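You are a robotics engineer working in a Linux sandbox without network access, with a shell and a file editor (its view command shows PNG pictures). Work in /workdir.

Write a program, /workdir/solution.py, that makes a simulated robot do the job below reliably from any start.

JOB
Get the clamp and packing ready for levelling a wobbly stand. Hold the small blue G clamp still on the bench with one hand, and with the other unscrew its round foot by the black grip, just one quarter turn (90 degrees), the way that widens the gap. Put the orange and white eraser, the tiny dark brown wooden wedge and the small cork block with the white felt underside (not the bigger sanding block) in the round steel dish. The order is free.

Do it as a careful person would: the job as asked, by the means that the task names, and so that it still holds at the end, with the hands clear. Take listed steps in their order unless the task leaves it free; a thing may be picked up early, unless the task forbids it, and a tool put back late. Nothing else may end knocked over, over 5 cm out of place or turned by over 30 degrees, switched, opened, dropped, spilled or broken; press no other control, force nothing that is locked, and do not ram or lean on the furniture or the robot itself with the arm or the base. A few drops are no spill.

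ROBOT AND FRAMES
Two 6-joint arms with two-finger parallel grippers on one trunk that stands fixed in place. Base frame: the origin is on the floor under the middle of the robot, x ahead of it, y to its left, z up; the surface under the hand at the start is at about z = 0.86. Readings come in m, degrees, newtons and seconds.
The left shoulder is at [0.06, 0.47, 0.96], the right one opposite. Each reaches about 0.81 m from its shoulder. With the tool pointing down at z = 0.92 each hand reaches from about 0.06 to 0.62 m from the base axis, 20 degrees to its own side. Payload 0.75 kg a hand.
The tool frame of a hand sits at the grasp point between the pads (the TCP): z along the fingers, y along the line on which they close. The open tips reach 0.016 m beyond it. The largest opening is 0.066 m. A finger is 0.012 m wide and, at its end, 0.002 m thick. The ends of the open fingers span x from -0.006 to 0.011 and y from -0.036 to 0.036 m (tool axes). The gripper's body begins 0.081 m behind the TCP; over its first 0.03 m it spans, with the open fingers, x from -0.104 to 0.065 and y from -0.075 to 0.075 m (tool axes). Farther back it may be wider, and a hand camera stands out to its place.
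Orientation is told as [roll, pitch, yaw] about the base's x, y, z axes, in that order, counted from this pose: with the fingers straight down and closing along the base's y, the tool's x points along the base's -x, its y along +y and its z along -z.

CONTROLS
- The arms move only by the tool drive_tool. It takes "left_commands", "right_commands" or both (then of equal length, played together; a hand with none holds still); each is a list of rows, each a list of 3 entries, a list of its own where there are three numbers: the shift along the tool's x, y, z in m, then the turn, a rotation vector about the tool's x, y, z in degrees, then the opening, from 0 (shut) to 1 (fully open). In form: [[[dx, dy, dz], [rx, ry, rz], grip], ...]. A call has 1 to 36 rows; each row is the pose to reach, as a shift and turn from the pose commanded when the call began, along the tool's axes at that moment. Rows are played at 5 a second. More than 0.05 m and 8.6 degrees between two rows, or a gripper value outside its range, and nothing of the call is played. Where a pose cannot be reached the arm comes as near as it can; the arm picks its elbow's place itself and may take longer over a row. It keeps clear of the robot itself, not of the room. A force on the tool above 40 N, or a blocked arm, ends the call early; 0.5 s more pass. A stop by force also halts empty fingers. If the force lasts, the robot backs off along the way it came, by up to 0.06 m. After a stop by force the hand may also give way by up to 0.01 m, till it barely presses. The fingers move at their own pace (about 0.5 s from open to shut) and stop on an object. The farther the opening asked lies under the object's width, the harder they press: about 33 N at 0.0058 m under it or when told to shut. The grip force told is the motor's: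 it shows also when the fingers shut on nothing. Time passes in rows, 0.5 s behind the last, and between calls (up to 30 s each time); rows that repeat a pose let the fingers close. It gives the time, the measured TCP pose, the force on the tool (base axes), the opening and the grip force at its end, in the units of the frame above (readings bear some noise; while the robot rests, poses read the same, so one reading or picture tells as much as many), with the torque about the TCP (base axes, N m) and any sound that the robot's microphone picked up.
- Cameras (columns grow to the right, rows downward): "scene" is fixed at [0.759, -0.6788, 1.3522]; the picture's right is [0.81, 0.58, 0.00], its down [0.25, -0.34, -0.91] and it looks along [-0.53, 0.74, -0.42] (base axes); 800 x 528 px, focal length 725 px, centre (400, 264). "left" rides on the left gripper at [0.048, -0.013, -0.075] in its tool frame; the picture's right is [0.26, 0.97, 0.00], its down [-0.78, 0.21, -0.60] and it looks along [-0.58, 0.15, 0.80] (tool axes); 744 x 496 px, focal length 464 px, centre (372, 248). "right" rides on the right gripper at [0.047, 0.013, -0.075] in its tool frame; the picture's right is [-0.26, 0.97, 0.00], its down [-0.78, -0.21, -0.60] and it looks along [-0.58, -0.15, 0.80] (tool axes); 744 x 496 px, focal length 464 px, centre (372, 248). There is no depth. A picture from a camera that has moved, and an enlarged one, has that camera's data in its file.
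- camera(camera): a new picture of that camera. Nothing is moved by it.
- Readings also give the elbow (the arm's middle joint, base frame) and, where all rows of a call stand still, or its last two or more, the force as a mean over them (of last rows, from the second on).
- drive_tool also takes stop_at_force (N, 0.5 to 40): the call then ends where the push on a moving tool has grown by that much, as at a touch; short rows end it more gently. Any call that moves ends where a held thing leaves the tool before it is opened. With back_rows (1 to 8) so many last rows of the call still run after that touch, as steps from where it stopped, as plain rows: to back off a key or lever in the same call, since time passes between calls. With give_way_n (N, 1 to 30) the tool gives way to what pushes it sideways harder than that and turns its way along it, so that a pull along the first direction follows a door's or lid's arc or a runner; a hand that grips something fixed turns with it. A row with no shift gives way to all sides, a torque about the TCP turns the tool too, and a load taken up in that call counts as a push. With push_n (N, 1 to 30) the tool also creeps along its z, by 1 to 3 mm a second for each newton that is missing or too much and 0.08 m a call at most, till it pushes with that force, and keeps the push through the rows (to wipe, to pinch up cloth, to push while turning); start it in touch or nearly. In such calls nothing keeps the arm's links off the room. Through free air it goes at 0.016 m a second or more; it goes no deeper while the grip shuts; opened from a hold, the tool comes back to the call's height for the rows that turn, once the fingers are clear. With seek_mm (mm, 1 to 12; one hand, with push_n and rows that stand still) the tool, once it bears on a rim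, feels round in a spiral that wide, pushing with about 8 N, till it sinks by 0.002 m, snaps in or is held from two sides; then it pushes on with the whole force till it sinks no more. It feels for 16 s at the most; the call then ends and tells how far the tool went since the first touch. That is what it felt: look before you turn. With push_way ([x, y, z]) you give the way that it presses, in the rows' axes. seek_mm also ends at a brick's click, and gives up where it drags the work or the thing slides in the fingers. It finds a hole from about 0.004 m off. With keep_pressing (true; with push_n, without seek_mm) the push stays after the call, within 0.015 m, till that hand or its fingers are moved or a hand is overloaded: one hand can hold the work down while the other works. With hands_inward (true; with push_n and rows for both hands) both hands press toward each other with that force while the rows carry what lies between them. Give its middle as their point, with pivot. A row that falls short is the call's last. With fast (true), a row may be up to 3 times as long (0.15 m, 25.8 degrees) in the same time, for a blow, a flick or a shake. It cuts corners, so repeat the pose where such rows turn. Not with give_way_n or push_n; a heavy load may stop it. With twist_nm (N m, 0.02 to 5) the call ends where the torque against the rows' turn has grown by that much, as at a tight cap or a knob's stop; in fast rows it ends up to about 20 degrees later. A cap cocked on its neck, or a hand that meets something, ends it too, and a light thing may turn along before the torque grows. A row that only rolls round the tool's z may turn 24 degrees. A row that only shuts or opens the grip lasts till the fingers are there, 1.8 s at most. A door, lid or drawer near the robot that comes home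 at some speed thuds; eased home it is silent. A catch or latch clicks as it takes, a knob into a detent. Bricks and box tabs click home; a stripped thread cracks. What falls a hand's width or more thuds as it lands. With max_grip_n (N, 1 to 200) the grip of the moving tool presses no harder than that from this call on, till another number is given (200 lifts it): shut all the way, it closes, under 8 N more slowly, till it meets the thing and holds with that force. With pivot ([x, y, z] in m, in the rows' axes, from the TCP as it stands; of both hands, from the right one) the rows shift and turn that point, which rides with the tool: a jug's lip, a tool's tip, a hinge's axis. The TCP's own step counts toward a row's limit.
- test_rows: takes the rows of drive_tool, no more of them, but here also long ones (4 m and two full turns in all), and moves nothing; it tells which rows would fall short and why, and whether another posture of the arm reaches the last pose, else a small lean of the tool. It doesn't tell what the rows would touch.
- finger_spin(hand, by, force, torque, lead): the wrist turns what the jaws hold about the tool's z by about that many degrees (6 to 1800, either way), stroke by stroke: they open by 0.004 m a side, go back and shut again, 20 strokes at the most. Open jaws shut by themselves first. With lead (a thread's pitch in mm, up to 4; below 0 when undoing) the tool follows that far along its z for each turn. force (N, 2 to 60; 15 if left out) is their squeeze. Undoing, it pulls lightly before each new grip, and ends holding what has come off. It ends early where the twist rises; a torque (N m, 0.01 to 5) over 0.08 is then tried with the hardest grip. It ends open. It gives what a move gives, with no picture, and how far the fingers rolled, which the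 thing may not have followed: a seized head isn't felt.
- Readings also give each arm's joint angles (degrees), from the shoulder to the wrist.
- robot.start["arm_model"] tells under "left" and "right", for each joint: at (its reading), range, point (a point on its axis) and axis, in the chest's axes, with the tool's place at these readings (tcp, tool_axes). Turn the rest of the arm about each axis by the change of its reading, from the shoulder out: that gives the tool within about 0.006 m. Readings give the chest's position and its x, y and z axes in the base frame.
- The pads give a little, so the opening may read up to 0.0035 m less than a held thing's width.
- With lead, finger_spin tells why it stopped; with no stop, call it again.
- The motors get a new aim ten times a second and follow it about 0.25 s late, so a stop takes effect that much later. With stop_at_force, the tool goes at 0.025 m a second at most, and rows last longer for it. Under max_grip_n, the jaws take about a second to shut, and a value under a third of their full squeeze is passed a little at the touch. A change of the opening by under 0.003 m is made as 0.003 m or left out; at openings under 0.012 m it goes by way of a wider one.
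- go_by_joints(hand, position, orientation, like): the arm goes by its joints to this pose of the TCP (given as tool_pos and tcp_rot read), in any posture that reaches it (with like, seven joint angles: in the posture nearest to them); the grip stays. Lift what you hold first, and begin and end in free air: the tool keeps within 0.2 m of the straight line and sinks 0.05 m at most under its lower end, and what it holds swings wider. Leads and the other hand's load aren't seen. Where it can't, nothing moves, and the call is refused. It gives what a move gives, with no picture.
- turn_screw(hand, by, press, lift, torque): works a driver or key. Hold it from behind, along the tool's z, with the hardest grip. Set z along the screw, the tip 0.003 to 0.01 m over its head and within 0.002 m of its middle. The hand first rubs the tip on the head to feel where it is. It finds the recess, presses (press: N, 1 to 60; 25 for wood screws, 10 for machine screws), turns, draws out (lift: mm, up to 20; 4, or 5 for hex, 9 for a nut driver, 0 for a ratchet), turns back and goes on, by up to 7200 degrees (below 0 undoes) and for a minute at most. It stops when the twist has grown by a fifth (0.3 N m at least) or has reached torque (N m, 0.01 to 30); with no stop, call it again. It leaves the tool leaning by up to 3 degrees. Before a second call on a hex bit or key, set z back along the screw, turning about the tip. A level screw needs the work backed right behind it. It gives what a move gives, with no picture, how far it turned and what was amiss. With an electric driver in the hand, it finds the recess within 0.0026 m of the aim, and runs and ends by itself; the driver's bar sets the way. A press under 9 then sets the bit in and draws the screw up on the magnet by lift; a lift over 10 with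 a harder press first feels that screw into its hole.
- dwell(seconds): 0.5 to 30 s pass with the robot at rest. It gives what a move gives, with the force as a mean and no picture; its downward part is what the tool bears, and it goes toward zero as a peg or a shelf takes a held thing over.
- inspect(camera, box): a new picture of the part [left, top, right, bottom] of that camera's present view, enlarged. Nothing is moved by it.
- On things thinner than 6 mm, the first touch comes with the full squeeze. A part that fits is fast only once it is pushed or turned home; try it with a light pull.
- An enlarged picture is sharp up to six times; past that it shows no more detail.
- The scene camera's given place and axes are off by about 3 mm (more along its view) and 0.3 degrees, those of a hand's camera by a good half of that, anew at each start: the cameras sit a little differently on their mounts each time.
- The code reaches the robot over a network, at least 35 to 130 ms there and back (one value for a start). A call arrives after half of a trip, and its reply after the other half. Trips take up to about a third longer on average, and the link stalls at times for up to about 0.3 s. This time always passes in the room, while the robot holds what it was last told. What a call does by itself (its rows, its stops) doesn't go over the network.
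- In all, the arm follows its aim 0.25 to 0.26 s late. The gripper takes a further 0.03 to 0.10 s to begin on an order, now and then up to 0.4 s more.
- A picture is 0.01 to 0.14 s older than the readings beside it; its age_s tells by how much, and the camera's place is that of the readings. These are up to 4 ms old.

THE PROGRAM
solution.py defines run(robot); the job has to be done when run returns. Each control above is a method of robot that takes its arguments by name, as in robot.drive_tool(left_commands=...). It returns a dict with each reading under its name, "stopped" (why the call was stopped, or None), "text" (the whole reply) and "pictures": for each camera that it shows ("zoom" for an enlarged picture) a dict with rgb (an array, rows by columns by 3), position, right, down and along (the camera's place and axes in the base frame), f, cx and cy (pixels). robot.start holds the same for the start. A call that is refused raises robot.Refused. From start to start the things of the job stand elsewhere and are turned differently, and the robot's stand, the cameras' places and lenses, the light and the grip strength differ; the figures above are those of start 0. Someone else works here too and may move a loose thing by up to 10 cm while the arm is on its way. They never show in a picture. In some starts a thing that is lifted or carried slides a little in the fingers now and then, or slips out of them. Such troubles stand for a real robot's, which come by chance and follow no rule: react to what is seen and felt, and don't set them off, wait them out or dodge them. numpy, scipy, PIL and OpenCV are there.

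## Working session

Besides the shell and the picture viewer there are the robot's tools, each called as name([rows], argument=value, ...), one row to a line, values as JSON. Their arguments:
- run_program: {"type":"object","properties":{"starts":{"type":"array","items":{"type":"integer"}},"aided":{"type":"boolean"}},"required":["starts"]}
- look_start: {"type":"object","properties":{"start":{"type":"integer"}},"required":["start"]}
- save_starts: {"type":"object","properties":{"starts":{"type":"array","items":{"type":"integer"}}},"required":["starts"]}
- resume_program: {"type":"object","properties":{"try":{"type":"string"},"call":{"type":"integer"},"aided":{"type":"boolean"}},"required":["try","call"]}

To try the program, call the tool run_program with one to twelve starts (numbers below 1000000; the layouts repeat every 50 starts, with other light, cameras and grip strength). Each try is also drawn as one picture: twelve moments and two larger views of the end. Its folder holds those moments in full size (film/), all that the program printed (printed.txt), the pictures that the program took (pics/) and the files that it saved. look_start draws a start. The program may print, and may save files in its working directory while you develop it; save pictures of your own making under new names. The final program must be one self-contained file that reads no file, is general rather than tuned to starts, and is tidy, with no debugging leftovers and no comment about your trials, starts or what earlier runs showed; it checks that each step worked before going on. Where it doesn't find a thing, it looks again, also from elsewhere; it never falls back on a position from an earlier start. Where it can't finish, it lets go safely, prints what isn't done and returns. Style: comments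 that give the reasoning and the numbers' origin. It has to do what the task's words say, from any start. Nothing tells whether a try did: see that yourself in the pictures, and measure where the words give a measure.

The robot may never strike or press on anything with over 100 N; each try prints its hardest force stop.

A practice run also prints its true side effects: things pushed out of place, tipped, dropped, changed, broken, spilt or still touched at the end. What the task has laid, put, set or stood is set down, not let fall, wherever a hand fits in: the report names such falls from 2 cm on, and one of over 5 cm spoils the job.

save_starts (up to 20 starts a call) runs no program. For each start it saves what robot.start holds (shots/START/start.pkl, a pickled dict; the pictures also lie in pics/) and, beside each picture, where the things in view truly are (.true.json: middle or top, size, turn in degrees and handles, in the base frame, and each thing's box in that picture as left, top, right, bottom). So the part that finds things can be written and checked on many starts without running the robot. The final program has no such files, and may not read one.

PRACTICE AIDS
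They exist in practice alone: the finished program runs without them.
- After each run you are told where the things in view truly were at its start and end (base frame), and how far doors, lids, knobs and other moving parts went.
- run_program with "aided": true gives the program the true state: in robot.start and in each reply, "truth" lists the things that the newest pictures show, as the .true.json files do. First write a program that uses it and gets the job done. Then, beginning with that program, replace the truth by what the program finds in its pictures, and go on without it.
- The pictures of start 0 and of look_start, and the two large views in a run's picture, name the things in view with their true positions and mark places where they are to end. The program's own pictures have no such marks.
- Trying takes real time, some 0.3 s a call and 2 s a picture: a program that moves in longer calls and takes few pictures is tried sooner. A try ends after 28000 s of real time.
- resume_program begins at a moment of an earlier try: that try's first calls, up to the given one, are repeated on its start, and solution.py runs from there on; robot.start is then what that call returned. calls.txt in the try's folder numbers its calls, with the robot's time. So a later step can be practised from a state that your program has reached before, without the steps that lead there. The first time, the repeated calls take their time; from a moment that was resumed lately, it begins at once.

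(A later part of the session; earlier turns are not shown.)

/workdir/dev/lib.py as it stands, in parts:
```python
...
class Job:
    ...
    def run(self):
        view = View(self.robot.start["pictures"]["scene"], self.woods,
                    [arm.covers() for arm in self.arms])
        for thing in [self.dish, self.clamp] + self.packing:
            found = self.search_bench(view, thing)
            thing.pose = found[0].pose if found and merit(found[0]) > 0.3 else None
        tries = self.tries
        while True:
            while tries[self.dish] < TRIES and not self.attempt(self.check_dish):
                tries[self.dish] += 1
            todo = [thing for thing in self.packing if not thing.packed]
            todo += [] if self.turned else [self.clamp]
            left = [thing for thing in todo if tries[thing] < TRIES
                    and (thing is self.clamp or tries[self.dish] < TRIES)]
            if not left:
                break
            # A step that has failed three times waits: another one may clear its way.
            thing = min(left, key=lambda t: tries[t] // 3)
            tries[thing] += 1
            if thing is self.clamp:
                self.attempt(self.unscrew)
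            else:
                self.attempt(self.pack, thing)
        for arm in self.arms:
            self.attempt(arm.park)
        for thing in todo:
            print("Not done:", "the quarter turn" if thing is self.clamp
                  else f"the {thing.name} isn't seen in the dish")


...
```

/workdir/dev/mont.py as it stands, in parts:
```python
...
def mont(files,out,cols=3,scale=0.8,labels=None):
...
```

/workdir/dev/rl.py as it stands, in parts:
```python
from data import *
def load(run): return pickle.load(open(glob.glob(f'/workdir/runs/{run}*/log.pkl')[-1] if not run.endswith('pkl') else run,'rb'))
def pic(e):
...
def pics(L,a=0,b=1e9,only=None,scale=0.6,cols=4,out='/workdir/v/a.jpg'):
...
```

run_program(starts=[1,2,3,5,13,15,18,20,21,28], aided=true)

```text
start 1: the program ran to its end; ended at 325 s after 203 calls; force stops 0; side effects: none; picture: runs/010_start1/film.png
truly, at the start (base frame, m): small G clamp middle [0.465, 0.062, 0.872], turned -90.0 degrees; small G clamp screw middle [0.44, -0.034, 0.872], turned to 0.0 degrees (shut -4320.0, open 2880.0); eraser middle [0.618, 0.173, 0.866], turned -41.0 degrees; steel parts dish middle [0.6, 0.04, 0.881], turned -90.0 degrees; mahogany wedge middle [0.495, 0.32, 0.87], turned -107.0 degrees; felt-faced cork rubbing block middle [0.34, -0.049, 0.876], turned -49.0 degrees; small G clamp pad middle [0.44, 0.061, 0.872], slid to 0.0 (shut -0.036, open 0.024); middle bench drawer middle [0.503, -0.15, 0.731], slid to 0.0 (shut 0.0, open 0.34); maple headstock veneer middle [0.645, -0.17, 0.861], turned -93.0 degrees
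truly, at the end (base frame, m): small G clamp middle [0.467, 0.056, 0.872], turned -90.0 degrees; small G clamp screw middle [0.443, -0.04, 0.872], turned to 89.5 degrees (shut -4320.0, open 2880.0); eraser middle [0.605, 0.013, 0.88], turned 2.0 degrees; steel parts dish middle [0.6, 0.04, 0.881], turned -90.0 degrees; mahogany wedge middle [0.642, 0.06, 0.884], turned 117.0 degrees; felt-faced cork rubbing block middle [0.59, 0.06, 0.89], turned 16.0 degrees; slotted rosewood fingerboard middle [0.36, 0.6, 0.863], turned -90.0 degrees; cavity cover template middle [0.595, -0.6, 0.862], turned -90.0 degrees; caliper slider middle [0.634, -0.539, 0.867], slid to -0.0 (shut 0.0, open 0.11); small G clamp pad middle [0.442, 0.055, 0.872], slid to 0.0007 (shut -0.036, open 0.024); vernier caliper middle [0.612, -0.592, 0.866], turned -106.0 degrees; mahogany block middle [0.65, 0.56, 0.872], turned -116.0 degrees
truly, parts that move: small G clamp screw turns from -4320 (shut) to 2880 (open) degrees: 0 at the start, 0 to 89.5 on the way, 89.5 at the end; small G clamp pad slides from -36 (shut) to 24 (open) mm: 0 at the start, 0 to 0.7 on the way, 0.7 at the end; middle bench drawer slides from 0 (shut) to 340 (open) mm: 0 at the start, 0 to 0 on the way, 0 at the end; winder speed dial turns from 0 (shut) to 180 (open) degrees: 0 at the start, 0 to 0 on the way, 0 at the end; glue pot dial turns from 0 (shut) to 180 (open) degrees: 0 at the start, 0 to 0 on the way, 0 at the end; caliper slider slides from 0 (shut) to 110 (open) mm: -0 at the start, -0 to -0 on the way, -0 at the end
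117 the clamp is out of sight
165 the clamp is out of sight
calls 203 sim 325 real 489

start 2: the program ran to its end; ended at 335 s after 193 calls; force stops 0; side effects: none; picture: runs/010_start2/film.png
truly, at the start (base frame, m): small G clamp middle [0.415, 0.112, 0.872], turned -90.0 degrees; small G clamp screw middle [0.39, 0.016, 0.872], turned to 0.0 degrees (shut -4320.0, open 2880.0); eraser middle [0.69, 0.219, 0.866], turned 33.0 degrees; steel parts dish middle [0.55, 0.1, 0.881], turned 1.0 degrees; mahogany wedge middle [0.464, 0.264, 0.87], turned 167.0 degrees; felt-faced cork rubbing block middle [0.308, -0.104, 0.876], turned -64.0 degrees; small G clamp pad middle [0.39, 0.111, 0.872], slid to 0.0 (shut -0.036, open 0.024); maple headstock veneer middle [0.595, -0.12, 0.861], turned -93.0 degrees
truly, at the end (base frame, m): small G clamp middle [0.416, 0.112, 0.872], turned -89.0 degrees; small G clamp screw middle [0.393, 0.015, 0.872], turned to 91.5 degrees (shut -4320.0, open 2880.0); eraser middle [0.55, 0.063, 0.88], turned 7.0 degrees; steel parts dish middle [0.55, 0.1, 0.881], turned 1.0 degrees; mahogany wedge middle [0.586, 0.112, 0.884], turned 100.0 degrees; felt-faced cork rubbing block middle [0.533, 0.112, 0.89], turned -154.0 degrees; slotted rosewood fingerboard middle [0.31, 0.65, 0.863], turned -90.0 degrees; cavity cover template middle [0.544, -0.55, 0.862], turned -90.0 degrees; small G clamp pad middle [0.391, 0.11, 0.872], slid to 0.0008 (shut -0.036, open 0.024); caliper slider middle [0.584, -0.489, 0.867], slid to -0.0 (shut 0.0, open 0.11); vernier caliper middle [0.562, -0.542, 0.866], turned -106.0 degrees; body routing template middle [0.37, -0.738, 0.868], turned -90.0 degrees; mahogany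 block middle [0.6, 0.61, 0.872], turned -116.0 degrees; test box level knob middle [0.651, -0.578, 0.903], turned to 0.0 degrees (shut 0.0, open 270.0); black pickup bobbin middle [0.67, 0.48, 0.867], turned -74.0 degrees
truly, parts that move: small G clamp screw turns from -4320 (shut) to 2880 (open) degrees: 0 at the start, 0 to 96.2 on the way, 91.5 at the end; small G clamp pad slides from -36 (shut) to 24 (open) mm: 0 at the start, 0 to 0.8 on the way, 0.8 at the end; caliper slider slides from 0 (shut) to 110 (open) mm: -0 at the start, -0 to -0 on the way, -0 at the end; test box level knob turns from 0 (shut) to 270 (open) degrees: 0 at the start, 0 to 0 on the way, 0 at the end; winder speed dial turns from 0 (shut) to 180 (open) degrees: 0 at the start, 0 to 0 on the way, 0 at the end; counter reset key slides from 0 (shut) to 2 (open) mm: -0 at the start, -0 to -0 on the way, -0 at the end; glue pot dial turns from 0 (shut) to 180 (open) degrees: 0 at the start, 0 to 0 on the way, 0 at the end; middle bench drawer slides from 0 (shut) to 340 (open) mm: 0 at the start, 0 to 0 on the way, 0 at the end
41 the wedge has moved
78 the cork block has moved
calls 193 sim 335 real 543

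start 3: the program ran to its end; ended at 313 s after 181 calls; force stops 0; side effects: none; picture: runs/010_start3/film.png
truly, at the start (base frame, m): small G clamp middle [0.402, -0.006, 0.872], turned -57.0 degrees; small G clamp screw middle [0.433, -0.1, 0.872], turned to 0.0 degrees (shut -4320.0, open 2880.0); eraser middle [0.599, 0.227, 0.866], turned 159.0 degrees; steel parts dish middle [0.55, -0.01, 0.881], turned -90.0 degrees; mahogany wedge middle [0.511, 0.285, 0.87], turned 114.0 degrees; felt-faced cork rubbing block middle [0.434, -0.28, 0.876], turned -29.0 degrees; small G clamp pad middle [0.381, -0.021, 0.872], slid to 0.0 (shut -0.036, open 0.024); maple headstock veneer middle [0.595, -0.22, 0.861], turned -93.0 degrees; middle bench drawer middle [0.453, -0.2, 0.731], slid to 0.0 (shut 0.0, open 0.34)
truly, at the end (base frame, m): small G clamp middle [0.4, -0.008, 0.872], turned -58.0 degrees; small G clamp screw middle [0.429, -0.104, 0.872], turned to 88.3 degrees (shut -4320.0, open 2880.0); eraser middle [0.514, 0.033, 0.88], turned -175.0 degrees; steel parts dish middle [0.512, 0.069, 0.881], turned -90.0 degrees; mahogany wedge middle [0.543, 0.085, 0.884], turned -58.0 degrees; felt-faced cork rubbing block middle [0.492, 0.074, 0.899], turned -173.0 degrees; slotted rosewood fingerboard middle [0.31, 0.55, 0.863], turned -90.0 degrees; maple headstock veneer middle [0.595, -0.22, 0.861], turned -93.0 degrees; cavity cover template middle [0.544, -0.65, 0.862], turned -90.0 degrees; vernier caliper middle [0.562, -0.642, 0.866], turned -106.0 degrees; black pickup bobbin middle [0.67, 0.38, 0.867], turned -74.0 degrees; small G clamp pad middle [0.379, -0.023, 0.872], slid to 0.0007 (shut -0.036, open 0.024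)
truly, parts that move: small G clamp screw turns from -4320 (shut) to 2880 (open) degrees: 0 at the start, -0.1 to 88.3 on the way, 88.3 at the end; small G clamp pad slides from -36 (shut) to 24 (open) mm: 0 at the start, 0 to 0.7 on the way, 0.7 at the end; middle bench drawer slides from 0 (shut) to 340 (open) mm: 0 at the start, 0 to 0 on the way, 0 at the end; caliper slider slides from 0 (shut) to 110 (open) mm: -0 at the start, -0 to -0 on the way, -0 at the end; winder speed dial turns from 0 (shut) to 180 (open) degrees: 0 at the start, 0 to 0 on the way, 0 at the end; counter reset key slides from 0 (shut) to 2 (open) mm: -0 at the start, -0 to -0 on the way, -0 at the end
9 the dish is out of sight
74 the cork block has moved
calls 181 sim 313 real 520

start 5: the program ran to its end; ended at 324 s after 212 calls; force stops 3, the hardest at 40 N; side effects: mahogany wedge was let fall 2 cm into its place; picture: runs/010_start5/film.png
truly, at the start (base frame, m): small G clamp middle [0.415, -0.038, 0.872], turned -90.0 degrees; small G clamp screw middle [0.39, -0.134, 0.872], turned to 0.0 degrees (shut -4320.0, open 2880.0); eraser middle [0.586, 0.194, 0.866], turned 86.0 degrees; steel parts dish middle [0.55, -0.06, 0.881], turned -90.0 degrees; mahogany wedge middle [0.437, 0.087, 0.87], turned 64.0 degrees; felt-faced cork rubbing block middle [0.33, -0.081, 0.876], turned 88.0 degrees; small G clamp pad middle [0.39, -0.039, 0.872], slid to 0.0 (shut -0.036, open 0.024); maple headstock veneer middle [0.595, -0.27, 0.861], turned -93.0 degrees
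truly, at the end (base frame, m): small G clamp middle [0.417, -0.037, 0.872], turned -89.0 degrees; small G clamp screw middle [0.393, -0.134, 0.872], turned to 92.4 degrees (shut -4320.0, open 2880.0); eraser middle [0.577, -0.038, 0.88], turned 110.0 degrees; steel parts dish middle [0.55, -0.06, 0.881], turned -90.0 degrees; mahogany wedge middle [0.534, -0.032, 0.884], turned 133.0 degrees; felt-faced cork rubbing block middle [0.545, -0.088, 0.89], turned -2.0 degrees; slotted rosewood fingerboard middle [0.31, 0.5, 0.863], turned -90.0 degrees; mahogany block middle [0.6, 0.46, 0.872], turned -116.0 degrees; maple headstock veneer middle [0.595, -0.27, 0.861], turned -93.0 degrees; maple block middle [0.595, 0.6, 0.872], turned -73.0 degrees; small G clamp pad middle [0.392, -0.039, 0.872], slid to 0.0008 (shut -0.036, open 0.024); caliper slider middle [0.584, -0.639, 0.867], slid to -0.0 (shut 0.0, open 0.11); black pickup bobbin middle [0.67, 0.33, 0.867], turned -74.0 degrees
truly, parts that move: small G clamp screw turns from -4320 (shut) to 2880 (open) degrees: 0 at the start, 0 to 92.4 on the way, 92.4 at the end; small G clamp pad slides from -36 (shut) to 24 (open) mm: 0 at the start, 0 to 0.8 on the way, 0.8 at the end; caliper slider slides from 0 (shut) to 110 (open) mm: -0 at the start, -0 to -0 on the way, -0 at the end; glue pot dial turns from 0 (shut) to 180 (open) degrees: 0 at the start, 0 to 0 on the way, 0 at the end; counter reset key slides from 0 (shut) to 2 (open) mm: -0 at the start, -0 to -0 on the way, -0 at the end; winder speed dial turns from 0 (shut) to 180 (open) degrees: 0 at the start, 0 to 0 on the way, 0 at the end
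52 the wedge has met something on its way down
calls 212 sim 324 real 505

start 13: the program ran to its end; ended at 315 s after 181 calls; force stops 0; side effects: none; picture: runs/010_start13/film.png
truly, at the start (base frame, m): small G clamp middle [0.355, -0.051, 0.872], turned -68.0 degrees; small G clamp screw middle [0.368, -0.149, 0.872], turned to 0.0 degrees (shut -4320.0, open 2880.0); eraser middle [0.652, 0.097, 0.866], turned -23.0 degrees; steel parts dish middle [0.501, 0.043, 0.881], turned -90.0 degrees; mahogany wedge middle [0.392, 0.344, 0.87], turned -36.0 degrees; felt-faced cork rubbing block middle [0.324, -0.344, 0.876], turned -106.0 degrees; small G clamp pad middle [0.332, -0.061, 0.872], slid to 0.0 (shut -0.036, open 0.024); maple headstock veneer middle [0.545, -0.27, 0.861], turned -93.0 degrees; sponge middle [0.64, -0.04, 0.876]
truly, at the end (base frame, m): small G clamp middle [0.357, -0.048, 0.872], turned -65.0 degrees; small G clamp screw middle [0.374, -0.146, 0.872], turned to 90.8 degrees (shut -4320.0, open 2880.0); eraser middle [0.499, 0.005, 0.88], turned -5.0 degrees; steel parts dish middle [0.501, 0.043, 0.881], turned -90.0 degrees; mahogany wedge middle [0.541, 0.044, 0.884], turned -63.0 degrees; felt-faced cork rubbing block middle [0.491, 0.061, 0.89], turned -112.0 degrees; slotted rosewood fingerboard middle [0.26, 0.5, 0.863], turned -90.0 degrees; mahogany block middle [0.55, 0.46, 0.872], turned -116.0 degrees; maple headstock veneer middle [0.545, -0.27, 0.861], turned -93.0 degrees; left bench drawer middle [0.403, 0.4, 0.731], slid to 0.0 (shut 0.0, open 0.34); maple block middle [0.545, 0.6, 0.872], turned -73.0 degrees; caliper slider middle [0.534, -0.639, 0.867], slid to -0.0 (shut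 0.0, open 0.11); black pickup bobbin middle [0.62, 0.33, 0.867], turned -74.0 degrees; small G clamp pad middle [0.335, -0.06, 0.872], slid to 0.0008 (shut -0.036, open 0.024); cavity cover template middle [0.494, -0.7, 0.862], turned -90.0 degrees; vernier caliper middle [0.512, -0.692, 0.866], turned -106.0 degrees
truly, parts that move: small G clamp screw turns from -4320 (shut) to 2880 (open) degrees: 0 at the start, 0 to 90.8 on the way, 90.8 at the end; small G clamp pad slides from -36 (shut) to 24 (open) mm: 0 at the start, 0 to 0.8 on the way, 0.8 at the end; winder speed dial turns from 0 (shut) to 180 (open) degrees: 0 at the start, 0 to 0 on the way, 0 at the end; counter reset key slides from 0 (shut) to 2 (open) mm: -0 at the start, -0 to -0 on the way, -0 at the end; winder platter turns from 0 (shut) to 360 (open) degrees: 0 at the start, 0 to 0 on the way, 0 at the end; drill table clamp turns from 0 (shut) to 95 (open) degrees: 95 at the start, 95 to 95 on the way, 95 at the end; caliper slider slides from 0 (shut) to 110 (open) mm: -0 at the start, -0 to -0 on the way, -0 at the end; drill press switch turns from -28 (shut) to 28 (open) degrees: -28 at the start, -28 to -28 on the way, -28 at the end
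171 the dish is nowhere to be seen
calls 181 sim 315 real 484

start 15: the program ran to its end; ended at 324 s after 199 calls; force stops 0; side effects: none; picture: runs/010_start15/film.png
truly, at the start (base frame, m): small G clamp middle [0.452, 0.029, 0.872], turned -101.0 degrees; small G clamp screw middle [0.41, -0.061, 0.872], turned to 0.0 degrees (shut -4320.0, open 2880.0); eraser middle [0.602, 0.13, 0.866], turned 96.0 degrees; steel parts dish middle [0.6, -0.01, 0.881], turned -90.0 degrees; mahogany wedge middle [0.403, 0.259, 0.87], turned -103.0 degrees; felt-faced cork rubbing block middle [0.532, -0.184, 0.876], turned 74.0 degrees; small G clamp pad middle [0.427, 0.033, 0.872], slid to 0.0 (shut -0.036, open 0.024); middle bench drawer middle [0.503, -0.2, 0.731], slid to 0.0 (shut 0.0, open 0.34)
truly, at the end (base frame, m): small G clamp middle [0.452, 0.028, 0.872], turned -102.0 degrees; small G clamp screw middle [0.408, -0.061, 0.872], turned to 89.2 degrees (shut -4320.0, open 2880.0); eraser middle [0.585, -0.047, 0.88], turned 160.0 degrees; steel parts dish middle [0.6, -0.01, 0.881], turned -90.0 degrees; mahogany wedge middle [0.639, 0.007, 0.884], turned -66.0 degrees; felt-faced cork rubbing block middle [0.589, 0.003, 0.89], turned 4.0 degrees; slotted rosewood fingerboard middle [0.36, 0.55, 0.863], turned -90.0 degrees; small G clamp pad middle [0.427, 0.032, 0.872], slid to 0.0007 (shut -0.036, open 0.024); cavity cover template middle [0.594, -0.65, 0.862], turned -90.0 degrees
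truly, parts that move: small G clamp screw turns from -4320 (shut) to 2880 (open) degrees: 0 at the start, 0 to 89.2 on the way, 89.2 at the end; small G clamp pad slides from -36 (shut) to 24 (open) mm: 0 at the start, 0 to 0.7 on the way, 0.7 at the end; middle bench drawer slides from 0 (shut) to 340 (open) mm: 0 at the start, 0 to 0 on the way, 0 at the end; caliper slider slides from 0 (shut) to 110 (open) mm: -0 at the start, -0 to -0 on the way, -0 at the end; glue pot dial turns from 0 (shut) to 180 (open) degrees: 0 at the start, 0 to 0 on the way, 0 at the end; polarity switch turns from -28 (shut) to 28 (open) degrees: -28 at the start, -28 to -28 on the way, -28 at the end
35 the wedge has moved
70 the dish is out of sight
94 the cork block has met something on its way down
calls 199 sim 324 real 490

start 18: the program ran to its end; ended at 272 s after 179 calls; force stops 0; side effects: none; picture: runs/010_start18/film.png
truly, at the start (base frame, m): small G clamp middle [0.415, 0.012, 0.872], turned -90.0 degrees; small G clamp screw middle [0.39, -0.084, 0.872], turned to 0.0 degrees (shut -4320.0, open 2880.0); eraser middle [0.65, 0.106, 0.866], turned 83.0 degrees; steel parts dish middle [0.541, 0.039, 0.881], turned 180.0 degrees; mahogany wedge middle [0.408, 0.286, 0.87], turned -72.0 degrees; felt-faced cork rubbing block middle [0.469, -0.222, 0.876], turned -53.0 degrees; small G clamp pad middle [0.39, 0.011, 0.872], slid to 0.0 (shut -0.036, open 0.024); maple headstock veneer middle [0.595, -0.22, 0.861], turned -93.0 degrees
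truly, at the end (base frame, m): small G clamp middle [0.414, 0.015, 0.872], turned -91.0 degrees; small G clamp screw middle [0.388, -0.081, 0.872], turned to 88.9 degrees (shut -4320.0, open 2880.0); eraser middle [0.575, 0.051, 0.88], turned 96.0 degrees; steel parts dish middle [0.541, 0.039, 0.881], turned -180.0 degrees; mahogany wedge middle [0.546, 0.0, 0.884], turned -5.0 degrees; felt-faced cork rubbing block middle [0.528, 0.05, 0.89], turned 26.0 degrees; slotted rosewood fingerboard middle [0.31, 0.55, 0.863], turned -90.0 degrees; mahogany block middle [0.6, 0.51, 0.872], turned -116.0 degrees; caliper slider middle [0.584, -0.589, 0.867], slid to -0.0 (shut 0.0, open 0.11); cavity cover template middle [0.545, -0.65, 0.862], turned -90.0 degrees; maple headstock veneer middle [0.595, -0.22, 0.861], turned -93.0 degrees; vernier caliper middle [0.562, -0.642, 0.866], turned -106.0 degrees; black pickup bobbin middle [0.67, 0.38, 0.867], turned -74.0 degrees; maple block middle [0.595, 0.65, 0.872], turned -73.0 degrees
truly, parts that move: small G clamp screw turns from -4320 (shut) to 2880 (open) degrees: 0 at the start, -0.4 to 88.9 on the way, 88.9 at the end; small G clamp pad slides from -36 (shut) to 24 (open) mm: 0 at the start, 0 to 0.7 on the way, 0.7 at the end; caliper slider slides from 0 (shut) to 110 (open) mm: -0 at the start, -0 to -0 on the way, -0 at the end; winder speed dial turns from 0 (shut) to 180 (open) degrees: 0 at the start, 0 to 0 on the way, 0 at the end; glue pot dial turns from 0 (shut) to 180 (open) degrees: 0 at the start, 0 to 0 on the way, 0 at the end
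calls 179 sim 272 real 436

start 20: the program ran to its end; ended at 309 s after 189 calls; force stops 0; side effects: none; picture: runs/010_start20/film.png
truly, at the start (base frame, m): small G clamp middle [0.415, 0.062, 0.872], turned -90.0 degrees; small G clamp screw middle [0.39, -0.034, 0.872], turned to 0.0 degrees (shut -4320.0, open 2880.0); eraser middle [0.63, 0.186, 0.866], turned 88.0 degrees; steel parts dish middle [0.55, 0.04, 0.881], turned -90.0 degrees; mahogany wedge middle [0.319, 0.299, 0.87], turned 29.0 degrees; felt-faced cork rubbing block middle [0.354, -0.057, 0.876], turned -90.0 degrees; small G clamp pad middle [0.39, 0.061, 0.872], slid to 0.0 (shut -0.036, open 0.024); maple headstock veneer middle [0.595, -0.17, 0.861], turned -93.0 degrees; middle bench drawer middle [0.453, -0.15, 0.731], slid to 0.0 (shut 0.0, open 0.34)
truly, at the end (base frame, m): small G clamp middle [0.415, 0.061, 0.872], turned -91.0 degrees; small G clamp screw middle [0.389, -0.035, 0.872], turned to 90.2 degrees (shut -4320.0, open 2880.0); eraser middle [0.534, 0.002, 0.88], turned 160.0 degrees; steel parts dish middle [0.55, 0.04, 0.881], turned -90.0 degrees; mahogany wedge middle [0.594, 0.035, 0.884], turned -90.0 degrees; felt-faced cork rubbing block middle [0.535, 0.061, 0.89], turned -136.0 degrees; slotted rosewood fingerboard middle [0.31, 0.6, 0.863], turned -90.0 degrees; caliper slider middle [0.584, -0.539, 0.867], slid to -0.0 (shut 0.0, open 0.11); cavity cover template middle [0.545, -0.6, 0.862], turned -90.0 degrees; vernier caliper middle [0.562, -0.592, 0.866], turned -106.0 degrees; mahogany block middle [0.6, 0.56, 0.872], turned -116.0 degrees; small G clamp pad middle [0.39, 0.06, 0.872], slid to 0.0008 (shut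 -0.036, open 0.024); black pickup bobbin middle [0.67, 0.43, 0.867], turned -74.0 degrees; maple headstock veneer middle [0.595, -0.17, 0.861], turned -93.0 degrees
truly, parts that move: small G clamp screw turns from -4320 (shut) to 2880 (open) degrees: 0 at the start, 0 to 90.2 on the way, 90.2 at the end; small G clamp pad slides from -36 (shut) to 24 (open) mm: 0 at the start, 0 to 0.8 on the way, 0.8 at the end; middle bench drawer slides from 0 (shut) to 340 (open) mm: 0 at the start, 0 to 0 on the way, 0 at the end; caliper slider slides from 0 (shut) to 110 (open) mm: -0 at the start, -0 to -0 on the way, -0 at the end; winder speed dial turns from 0 (shut) to 180 (open) degrees: 0 at the start, 0 to 0 on the way, 0 at the end; left bench drawer slides from 0 (shut) to 340 (open) mm: 0 at the start, 0 to 0 on the way, 0 at the end
15 the eraser is out of sight
184 the dish is nowhere to be seen
calls 189 sim 309 real 508

start 21: the program ran to its end; ended at 347 s after 204 calls; force stops 2, the hardest at 40 N; side effects: none; picture: runs/010_start21/film.png
truly, at the start (base frame, m): small G clamp middle [0.465, 0.012, 0.872], turned -90.0 degrees; small G clamp screw middle [0.44, -0.084, 0.872], turned to 0.0 degrees (shut -4320.0, open 2880.0); eraser middle [0.649, 0.206, 0.866], turned -167.0 degrees; steel parts dish middle [0.6, -0.01, 0.881], turned -90.0 degrees; mahogany wedge middle [0.477, 0.386, 0.87], turned 95.0 degrees; felt-faced cork rubbing block middle [0.402, -0.091, 0.876], turned 71.0 degrees; small G clamp pad middle [0.44, 0.011, 0.872], slid to 0.0 (shut -0.036, open 0.024); middle bench drawer middle [0.503, -0.2, 0.731], slid to 0.0 (shut 0.0, open 0.34)
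truly, at the end (base frame, m): small G clamp middle [0.467, 0.012, 0.872], turned -90.0 degrees; small G clamp screw middle [0.441, -0.085, 0.872], turned to 92.1 degrees (shut -4320.0, open 2880.0); eraser middle [0.59, -0.043, 0.88], turned 159.0 degrees; steel parts dish middle [0.601, -0.01, 0.881], turned -88.0 degrees; mahogany wedge middle [0.648, -0.001, 0.884], turned 102.0 degrees; felt-faced cork rubbing block middle [0.602, 0.008, 0.89], turned 71.0 degrees; slotted rosewood fingerboard middle [0.36, 0.55, 0.863], turned -90.0 degrees; mahogany block middle [0.65, 0.51, 0.872], turned -116.0 degrees
truly, parts that move: small G clamp screw turns from -4320 (shut) to 2880 (open) degrees: 0 at the start, -0.4 to 92.1 on the way, 92.1 at the end; small G clamp pad slides from -36 (shut) to 24 (open) mm: 0 at the start, 0 to 0.8 on the way, 0.8 at the end; middle bench drawer slides from 0 (shut) to 340 (open) mm: 0 at the start, 0 to 0 on the way, 0 at the end; drill table clamp turns from 0 (shut) to 95 (open) degrees: 95 at the start, 95 to 95 on the way, 95 at the end; winder speed dial turns from 0 (shut) to 180 (open) degrees: 0 at the start, 0 to 0 on the way, 0 at the end; counter reset key slides from 0 (shut) to 2 (open) mm: -0 at the start, -0 to -0 on the way, -0 at the end
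50 the dish has moved
93 the cork block has moved
calls 204 sim 347 real 555

start 28: the program ran to its end; ended at 267 s after 168 calls; force stops 0; side effects: none; picture: runs/010_start28/film.png
truly, at the start (base frame, m): small G clamp middle [0.465, 0.012, 0.872], turned -90.0 degrees; small G clamp screw middle [0.44, -0.084, 0.872], turned to 0.0 degrees (shut -4320.0, open 2880.0); eraser middle [0.653, 0.264, 0.866], turned -96.0 degrees; steel parts dish middle [0.6, -0.01, 0.881], turned -90.0 degrees; mahogany wedge middle [0.547, 0.27, 0.87], turned 23.0 degrees; felt-faced cork rubbing block middle [0.539, -0.142, 0.876], turned -129.0 degrees; small G clamp pad middle [0.44, 0.011, 0.872], slid to 0.0 (shut -0.036, open 0.024)
truly, at the end (base frame, m): small G clamp middle [0.469, 0.011, 0.872], turned -90.0 degrees; small G clamp screw middle [0.444, -0.085, 0.872], turned to 89.9 degrees (shut -4320.0, open 2880.0); eraser middle [0.611, 0.026, 0.88], turned -28.0 degrees; steel parts dish middle [0.6, -0.01, 0.881], turned -90.0 degrees; mahogany wedge middle [0.578, 0.013, 0.884], turned -24.0 degrees; felt-faced cork rubbing block middle [0.608, -0.025, 0.89], turned -121.0 degrees; slotted rosewood fingerboard middle [0.36, 0.55, 0.863], turned -90.0 degrees; mahogany block middle [0.65, 0.51, 0.872], turned -116.0 degrees; caliper slider middle [0.634, -0.589, 0.867], slid to -0.0 (shut 0.0, open 0.11)
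truly, parts that move: small G clamp screw turns from -4320 (shut) to 2880 (open) degrees: 0 at the start, 0 to 89.9 on the way, 89.9 at the end; small G clamp pad slides from -36 (shut) to 24 (open) mm: 0 at the start, 0 to 0.7 on the way, 0.7 at the end; caliper slider slides from 0 (shut) to 110 (open) mm: -0 at the start, -0 to -0 on the way, -0 at the end; middle bench drawer slides from 0 (shut) to 340 (open) mm: 0 at the start, 0 to 0 on the way, 0 at the end; drill table clamp turns from 0 (shut) to 95 (open) degrees: 95 at the start, 95 to 95 on the way, 95 at the end; counter reset key slides from 0 (shut) to 2 (open) mm: -0 at the start, -0 to -0 on the way, -0 at the end; winder speed dial turns from 0 (shut) to 180 (open) degrees: 0 at the start, 0 to 0 on the way, 0 at the end
calls 168 sim 267 real 397
```

```bash
cd /workdir; cat > dev/tr.py <<'E'
from rl import *
# the last picture before each trouble
ims=[]
for d in sorted(glob.glob(f'runs/{sys.argv[1]}_*')):
    L=load(d[5:]+'/../'+d[5:]) if 0 else pickle.load(open(d+'/log.pkl','rb'));last=None
    for e in L:
        if e[0]=='pic': last=e
        if e[0]=='print' and 'moved' not in e[2].replace('dish has moved','') and 'Not done' not in e[2]:
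            pics(L,last[1],last[1],scale=0.6,cols=1,out='v/b.png');im=cv2.imread('v/b.png');cv2.putText(im,d[14:]+' '+e[2][4:40],(4,34),0,0.55,(255,255,0),2);ims.append(im)
mont(ims,'v/a.jpg',4,1.0,['']*len(ims))
E
python dev/tr.py 010
```

```text
(no output)
```

View /workdir/v/a.jpg

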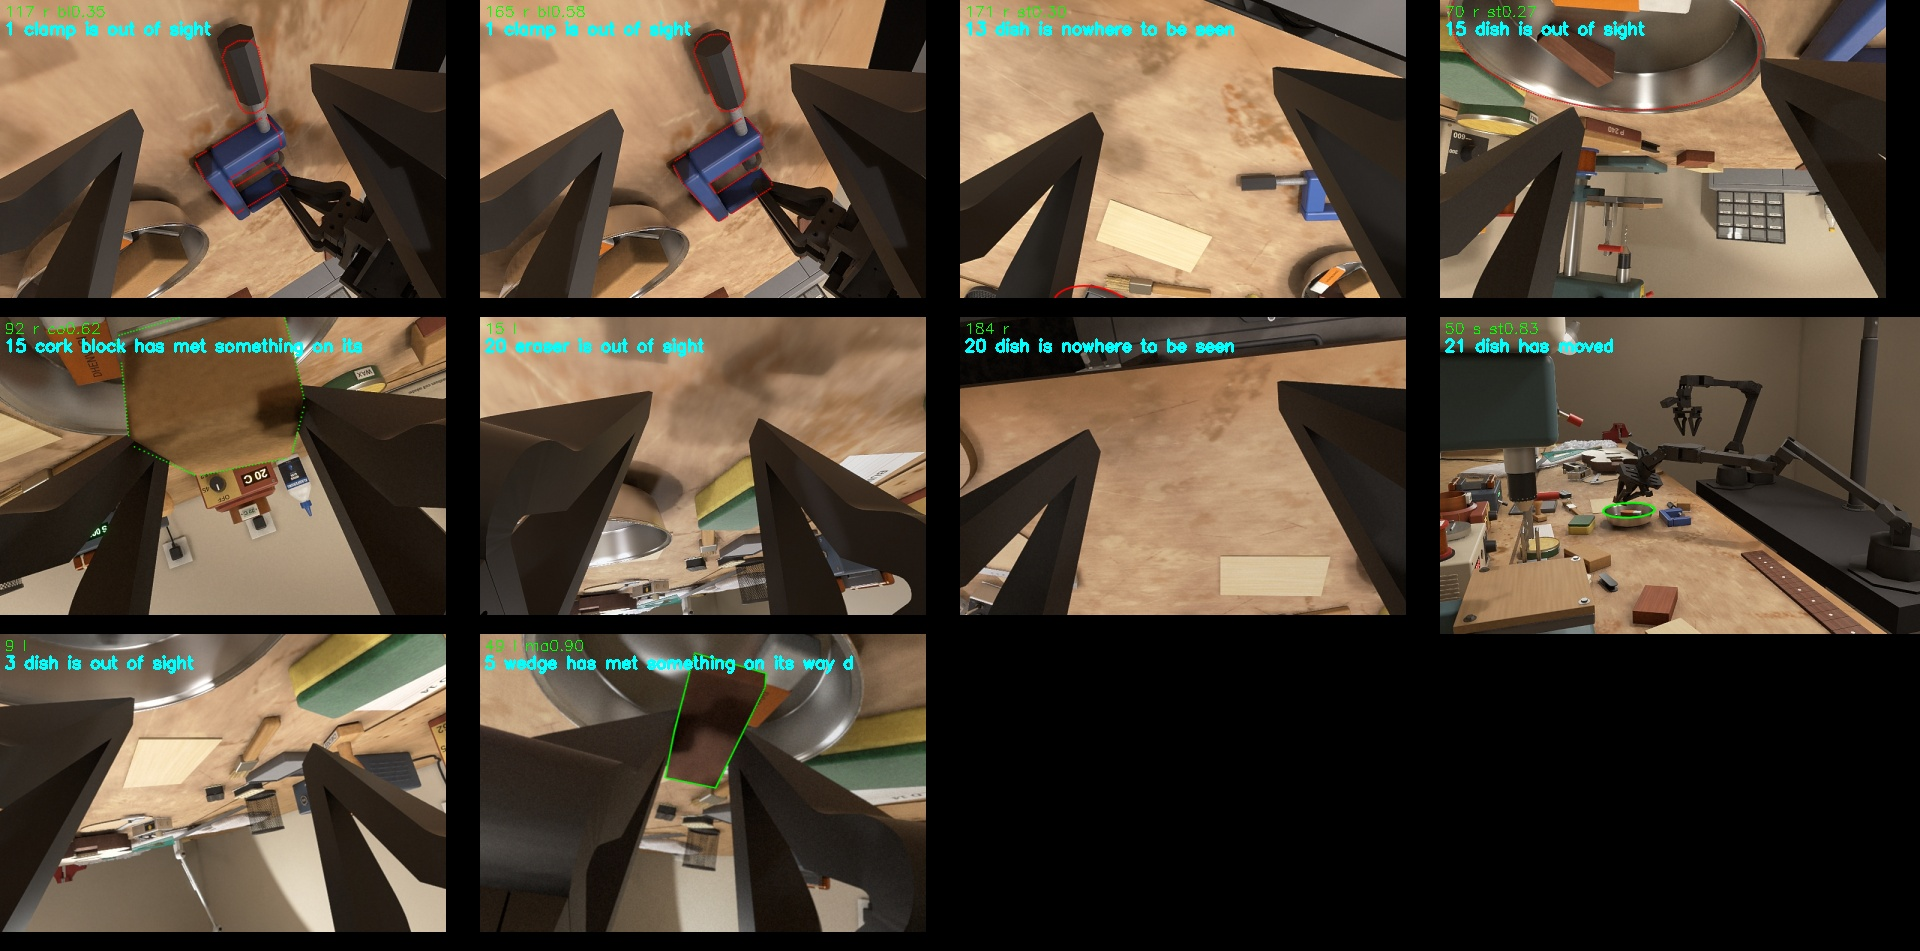

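```bash
cd /workdir && wc -l src/* && cat src/00_head.py src/10_kin.py src/20_shapes.py
```

```text
    9 src/00_head.py
   90 src/10_kin.py
  106 src/20_shapes.py
  186 src/30_vision.py
  143 src/35_search.py
  167 src/40_arm.py
  258 src/50_plan.py
  432 src/60_job.py
 1391 total
import collections
import itertools

import cv2
import numpy as np
from numpy.linalg import inv, norm
from scipy import ndimage
from scipy.spatial.transform import Rotation

# ------------------------------------------------------------------ kinematics
DOWN = np.diag([-1.0, 1.0, -1.0])        # tool axes at roll = pitch = yaw = 0
UP = np.array([0.0, 0.0, 1.0])
# Tool axes in the last link's frame, whose x runs along the fingers.
TOOL_IN_LINK = np.array([[0.0, 0, 1], [0, 1, 0], [-1, 0, 0]])


def pose(position=(0, 0, 0), axes=np.eye(3)):
    """4 x 4 pose(s) from position(s) and axes given as columns."""
    shape = np.broadcast_shapes(np.shape(position)[:-1], np.shape(axes)[:-2])
    out = np.zeros(shape + (4, 4))
    out[..., :3, :3], out[..., :3, 3], out[..., 3, 3] = axes, position, 1.0
    return out


def turn(axis, degrees):
    """Pose(s) that only turn, about the named axis."""
    vector = np.multiply.outer(np.asarray(degrees, float), np.eye(3)["xyz".index(axis)])
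    return pose(axes=Rotation.from_rotvec(vector, degrees=True).as_matrix())


def apply(where, points):
    return points @ np.swapaxes(where[..., :3, :3], -1, -2) + where[..., None, :3, 3]


def shifted(where, shift):
    return pose(where[..., :3, 3] + shift, where[..., :3, :3])


def rotvec(axes):
    return Rotation.from_matrix(axes).as_rotvec(degrees=True)


def apart(a, b):
    """Distance (m) and angle (degrees) between two poses."""
    return norm(a[:3, 3] - b[:3, 3]), norm(rotvec(a[:3, :3] @ b[:3, :3].T))


def line(a, b, step=0.02, degrees=5.0):
    """Poses on the straight way from a (left out) to b."""
    distance, angle = apart(a, b)
    n = int(max(1, np.ceil(distance / step), np.ceil(angle / degrees)))
    s = np.arange(1, n + 1)[:, None] / n
    swing = Rotation.from_rotvec(s * rotvec(b[:3, :3] @ a[:3, :3].T), degrees=True)
    return pose(a[:3, 3] + s * (b[:3, 3] - a[:3, 3]), swing.as_matrix() @ a[:3, :3])


class Chain:
    """One arm's closed-form kinematics, elbow up. Joints, in degrees: azimuth, rise of the
    upper arm, bend of the elbow, roll of the forearm, bend of the wrist, roll of the hand."""

    # Inside the ranges of arm_model, and clear of the stretched elbow and the straight
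    # wrist, where a small step of the tool needs a large one of the joints.
    LOW = np.array([-100, 12, 14, -110, 14, -165])
    HIGH = np.array([100, 125, 150, 110, 120, 165])

    def __init__(self, model, chest):
        shoulder, elbow, wrist = np.array(model["point"])[[1, 3, 5]]
        self.shoulder = shoulder + chest
        self.upper, self.fore = norm(elbow - shoulder), norm(wrist - elbow)
        self.hand = norm(model["tcp"] - wrist)

    def forward(self, joints):
        q = np.radians(joints)
        upper = Rotation.from_euler("ZY", np.stack([q[..., 0], -q[..., 1]], -1))
        fore = Rotation.from_euler("ZY", np.stack([q[..., 0], q[..., 2] - q[..., 1]], -1))
        axes = (fore * Rotation.from_euler("XYX", q[..., 3:])).as_matrix() @ TOOL_IN_LINK
        wrist = self.shoulder + upper.apply([self.upper, 0, 0]) + fore.apply([self.fore, 0, 0])
        return pose(wrist + self.hand * axes[..., 2], axes)

    def inverse(self, tool):
        """Joints for the pose(s); out of reach, the elbow comes out straight."""
        wrist = tool[..., :3, 3] - self.hand * tool[..., :3, 2] - self.shoulder
        span, a, b = norm(wrist, axis=-1), self.upper, self.fore
        azimuth = np.arctan2(wrist[..., 1], wrist[..., 0])
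        bend = np.arccos(np.clip((span ** 2 - a * a - b * b) / (2 * a * b), -1, 1))
        rise = np.arcsin(wrist[..., 2] / span) + np.arctan2(b * np.sin(bend), a + b * np.cos(bend))
        fore = Rotation.from_euler("ZY", np.stack([azimuth, bend - rise], -1)).as_matrix()
        m = np.swapaxes(fore, -1, -2) @ tool[..., :3, :3] @ TOOL_IN_LINK.T
        return np.degrees(np.stack([azimuth, rise, bend,
                                    np.arctan2(m[..., 1, 0], -m[..., 2, 0]),
                                    np.arccos(np.clip(m[..., 0, 0], -1, 1)),
                                    np.arctan2(m[..., 0, 1], m[..., 0, 2])], -1))

    def slack(self, tool):
        """Degrees that the tightest joint has left at the pose(s); below 0: out of reach."""
        q = self.inverse(tool)
        return np.minimum(q - self.LOW, self.HIGH - q).min(-1)


# ---------------------------------------------------------------------- shapes
# Sizes were measured on the things and are written in mm. A thing is a set of convex parts;
# its frame has the origin under its middle, x along its length and z up.
BENCH = 0.86                             # height of the bench top
WORK_AREA = np.array([[0.18, -0.52], [0.82, 0.55]])     # the part of it that the arms reach


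def on_bench(points, margin=0.0):
    flat = np.asarray(points)[..., :2]
    return ((flat > WORK_AREA[0] - margin) & (flat < WORK_AREA[1] + margin)).all(-1)


class Part:
    """A convex piece: its corners, drawn in by the radius of its rounded edges."""

    def __init__(self, material, corners, rounding=0.0):
        self.material = material
        self.corners, self.rounding = np.asarray(corners, float) / 1000, rounding / 1000
        self.low = self.corners.min(0) - self.rounding
        self.high = self.corners.max(0) + self.rounding

    def distance(self, points):
        """From the points to the box round the part; below 0 inside it."""
        out = np.maximum(self.low - points, points - self.high)
        return norm(np.maximum(out, 0), axis=-1) + np.minimum(out.max(-1), 0)


def box(material, x, y, z, rounding=0.0):
    sides = [(low + rounding, high - rounding) for low, high in (x, y, z)]
    return Part(material, list(itertools.product(*sides)), rounding)


def ring(radius, z, n=40):
    a = np.arange(n) * 2 * np.pi / n
    return np.stack([radius * np.cos(a), radius * np.sin(a), np.full(n, z)], 1)


class Shape:
    """The first part is the one that is searched for by its colour. `rests` are the turns that
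    put the shape on its other sides, as it may lie after a fall."""

    def __init__(self, name, parts, rests=(), heavy_end=0.0):
        self.heavy_end = np.array([heavy_end / 1000, 0, 0])      # from the middle to its weight
        self.name, self.parts, self.material = name, parts, parts[0].material
        self.corners = np.concatenate([
            p.corners + p.rounding * np.sign(p.corners - p.corners.mean(0)) for p in parts])
        main = np.concatenate([p.corners for p in parts if p.material == self.material])
        self.middle, self.radius = main.mean(0), np.ptp(main, axis=0)[:2].mean() / 2
        self.rests = [np.eye(4)]
        for rest in rests:
            turned = apply(rest, self.corners)
            low, high = turned.min(0), turned.max(0)
            self.rests.append(shifted(rest, -np.r_[(low + high)[:2] / 2, low[2]]))


# The screw's axis runs along the clamp's x; the grip is an octagonal prism on it.
GRIP_MIDDLE = np.array([0.117, -0.025, 0.012])
GRIP_RADIUS, GRIP_WIDTH = 0.0107, 0.020  # to the edges; across the flats


def grip_part(degrees=0.0):
    a = np.radians(degrees + 22.5 + 45 * np.arange(8))
    corners = [[x, GRIP_RADIUS * np.cos(b), GRIP_RADIUS * np.sin(b)]
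               for x in (-0.023, 0.0225) for b in a]
    return Part("black", 1000 * (GRIP_MIDDLE + corners))


CLAMP = Shape("clamp", [box("blue", (-54, 54), (20.4, 36), (0, 24), 2.5),       # back
                        box("blue", (30, 54), (-36, 20.4), (0, 24), 2.5),       # nut
                        box("blue", (-54, -38.4), (-36, 20.4), (0, 24), 2.5),   # fixed jaw
                        grip_part()])
ERASER = Shape("eraser", [box("orange", (-29.5, 8.6), (-11.3, 11.3), (0, 12), 0.5),     # sleeve
                          box("white", (8.6, 31), (-11, 11), (0, 12), 1.9),
                          box("white", (-31, -27), (-11, 11), (0, 12), 1.9)],
               [turn("x", 90)])
WEDGE = Shape("wedge", [Part("mahogany", [[x, y, z] for y in (-10, 10) for x, z in
                                          ((-22, 0), (21.5, 0), (21.5, 4.6), (-22, 20))])],
              [turn("x", 90), turn("x", -90), turn("y", 160.5), turn("y", -90)], -6)
BLOCK = Shape("cork block", [box("cork", (-30, 30), (-22.5, 22.5), (4, 32), 2.7),
                             box("white", (-30, 30), (-22.5, 22.5), (0, 4), 0.7)],
              [turn("x", 180), turn("x", 90), turn("y", 90)])
# The dish's outside mirrors the bench, so only its grey opening is looked for.
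DISH_RIM, DISH_HEIGHT = 0.075, 0.042
FLOOR, FLOOR_RADIUS, MOUTH_RADIUS = BENCH + 0.014, 0.062, 0.070      # its inside
DISH = Shape("dish", [Part("steel", ring(1000 * DISH_RIM, 1000 * DISH_HEIGHT))])

# A finger in the tool frame: z, its extent in x, and in y outward from the pad.
FINGER = np.array([(16, -2, 8.5, 0, 2), (-35, -18, 17.5, 5, 31), (-55, -24, 21, 7, 33)])
CARRIAGE = np.array([(-44, -20, 30, 3, 40), (-64, -20, 30, 3, 40)])


def finger_parts(gap):
    """The two claw-shaped fingers and their carriages in the tool frame, at this opening (m)."""
    return [Part("black", [[x, side * (500 * gap + y), z] for z, x0, x1, y0, y1 in sections
                           for x in (x0, x1) for y in (y0, y1)])
            for sections in (FINGER, CARRIAGE) for side in (-1, 1)]


# Behind the fingers: the rail, the camera's bracket across it, the camera, the wrist.
HAND_BODY = [box("black", (-30, 25), (-75, 75), (-111, -72)),
             box("black", (-104, 65), (-30, 30), (-135, -81)),
             box("black", (36, 60), (-25, 25), (-81, -68)),
             box("black", (-40, 40), (-40, 40), (-220, -111))]
HAND = Shape("hand", HAND_BODY)
```

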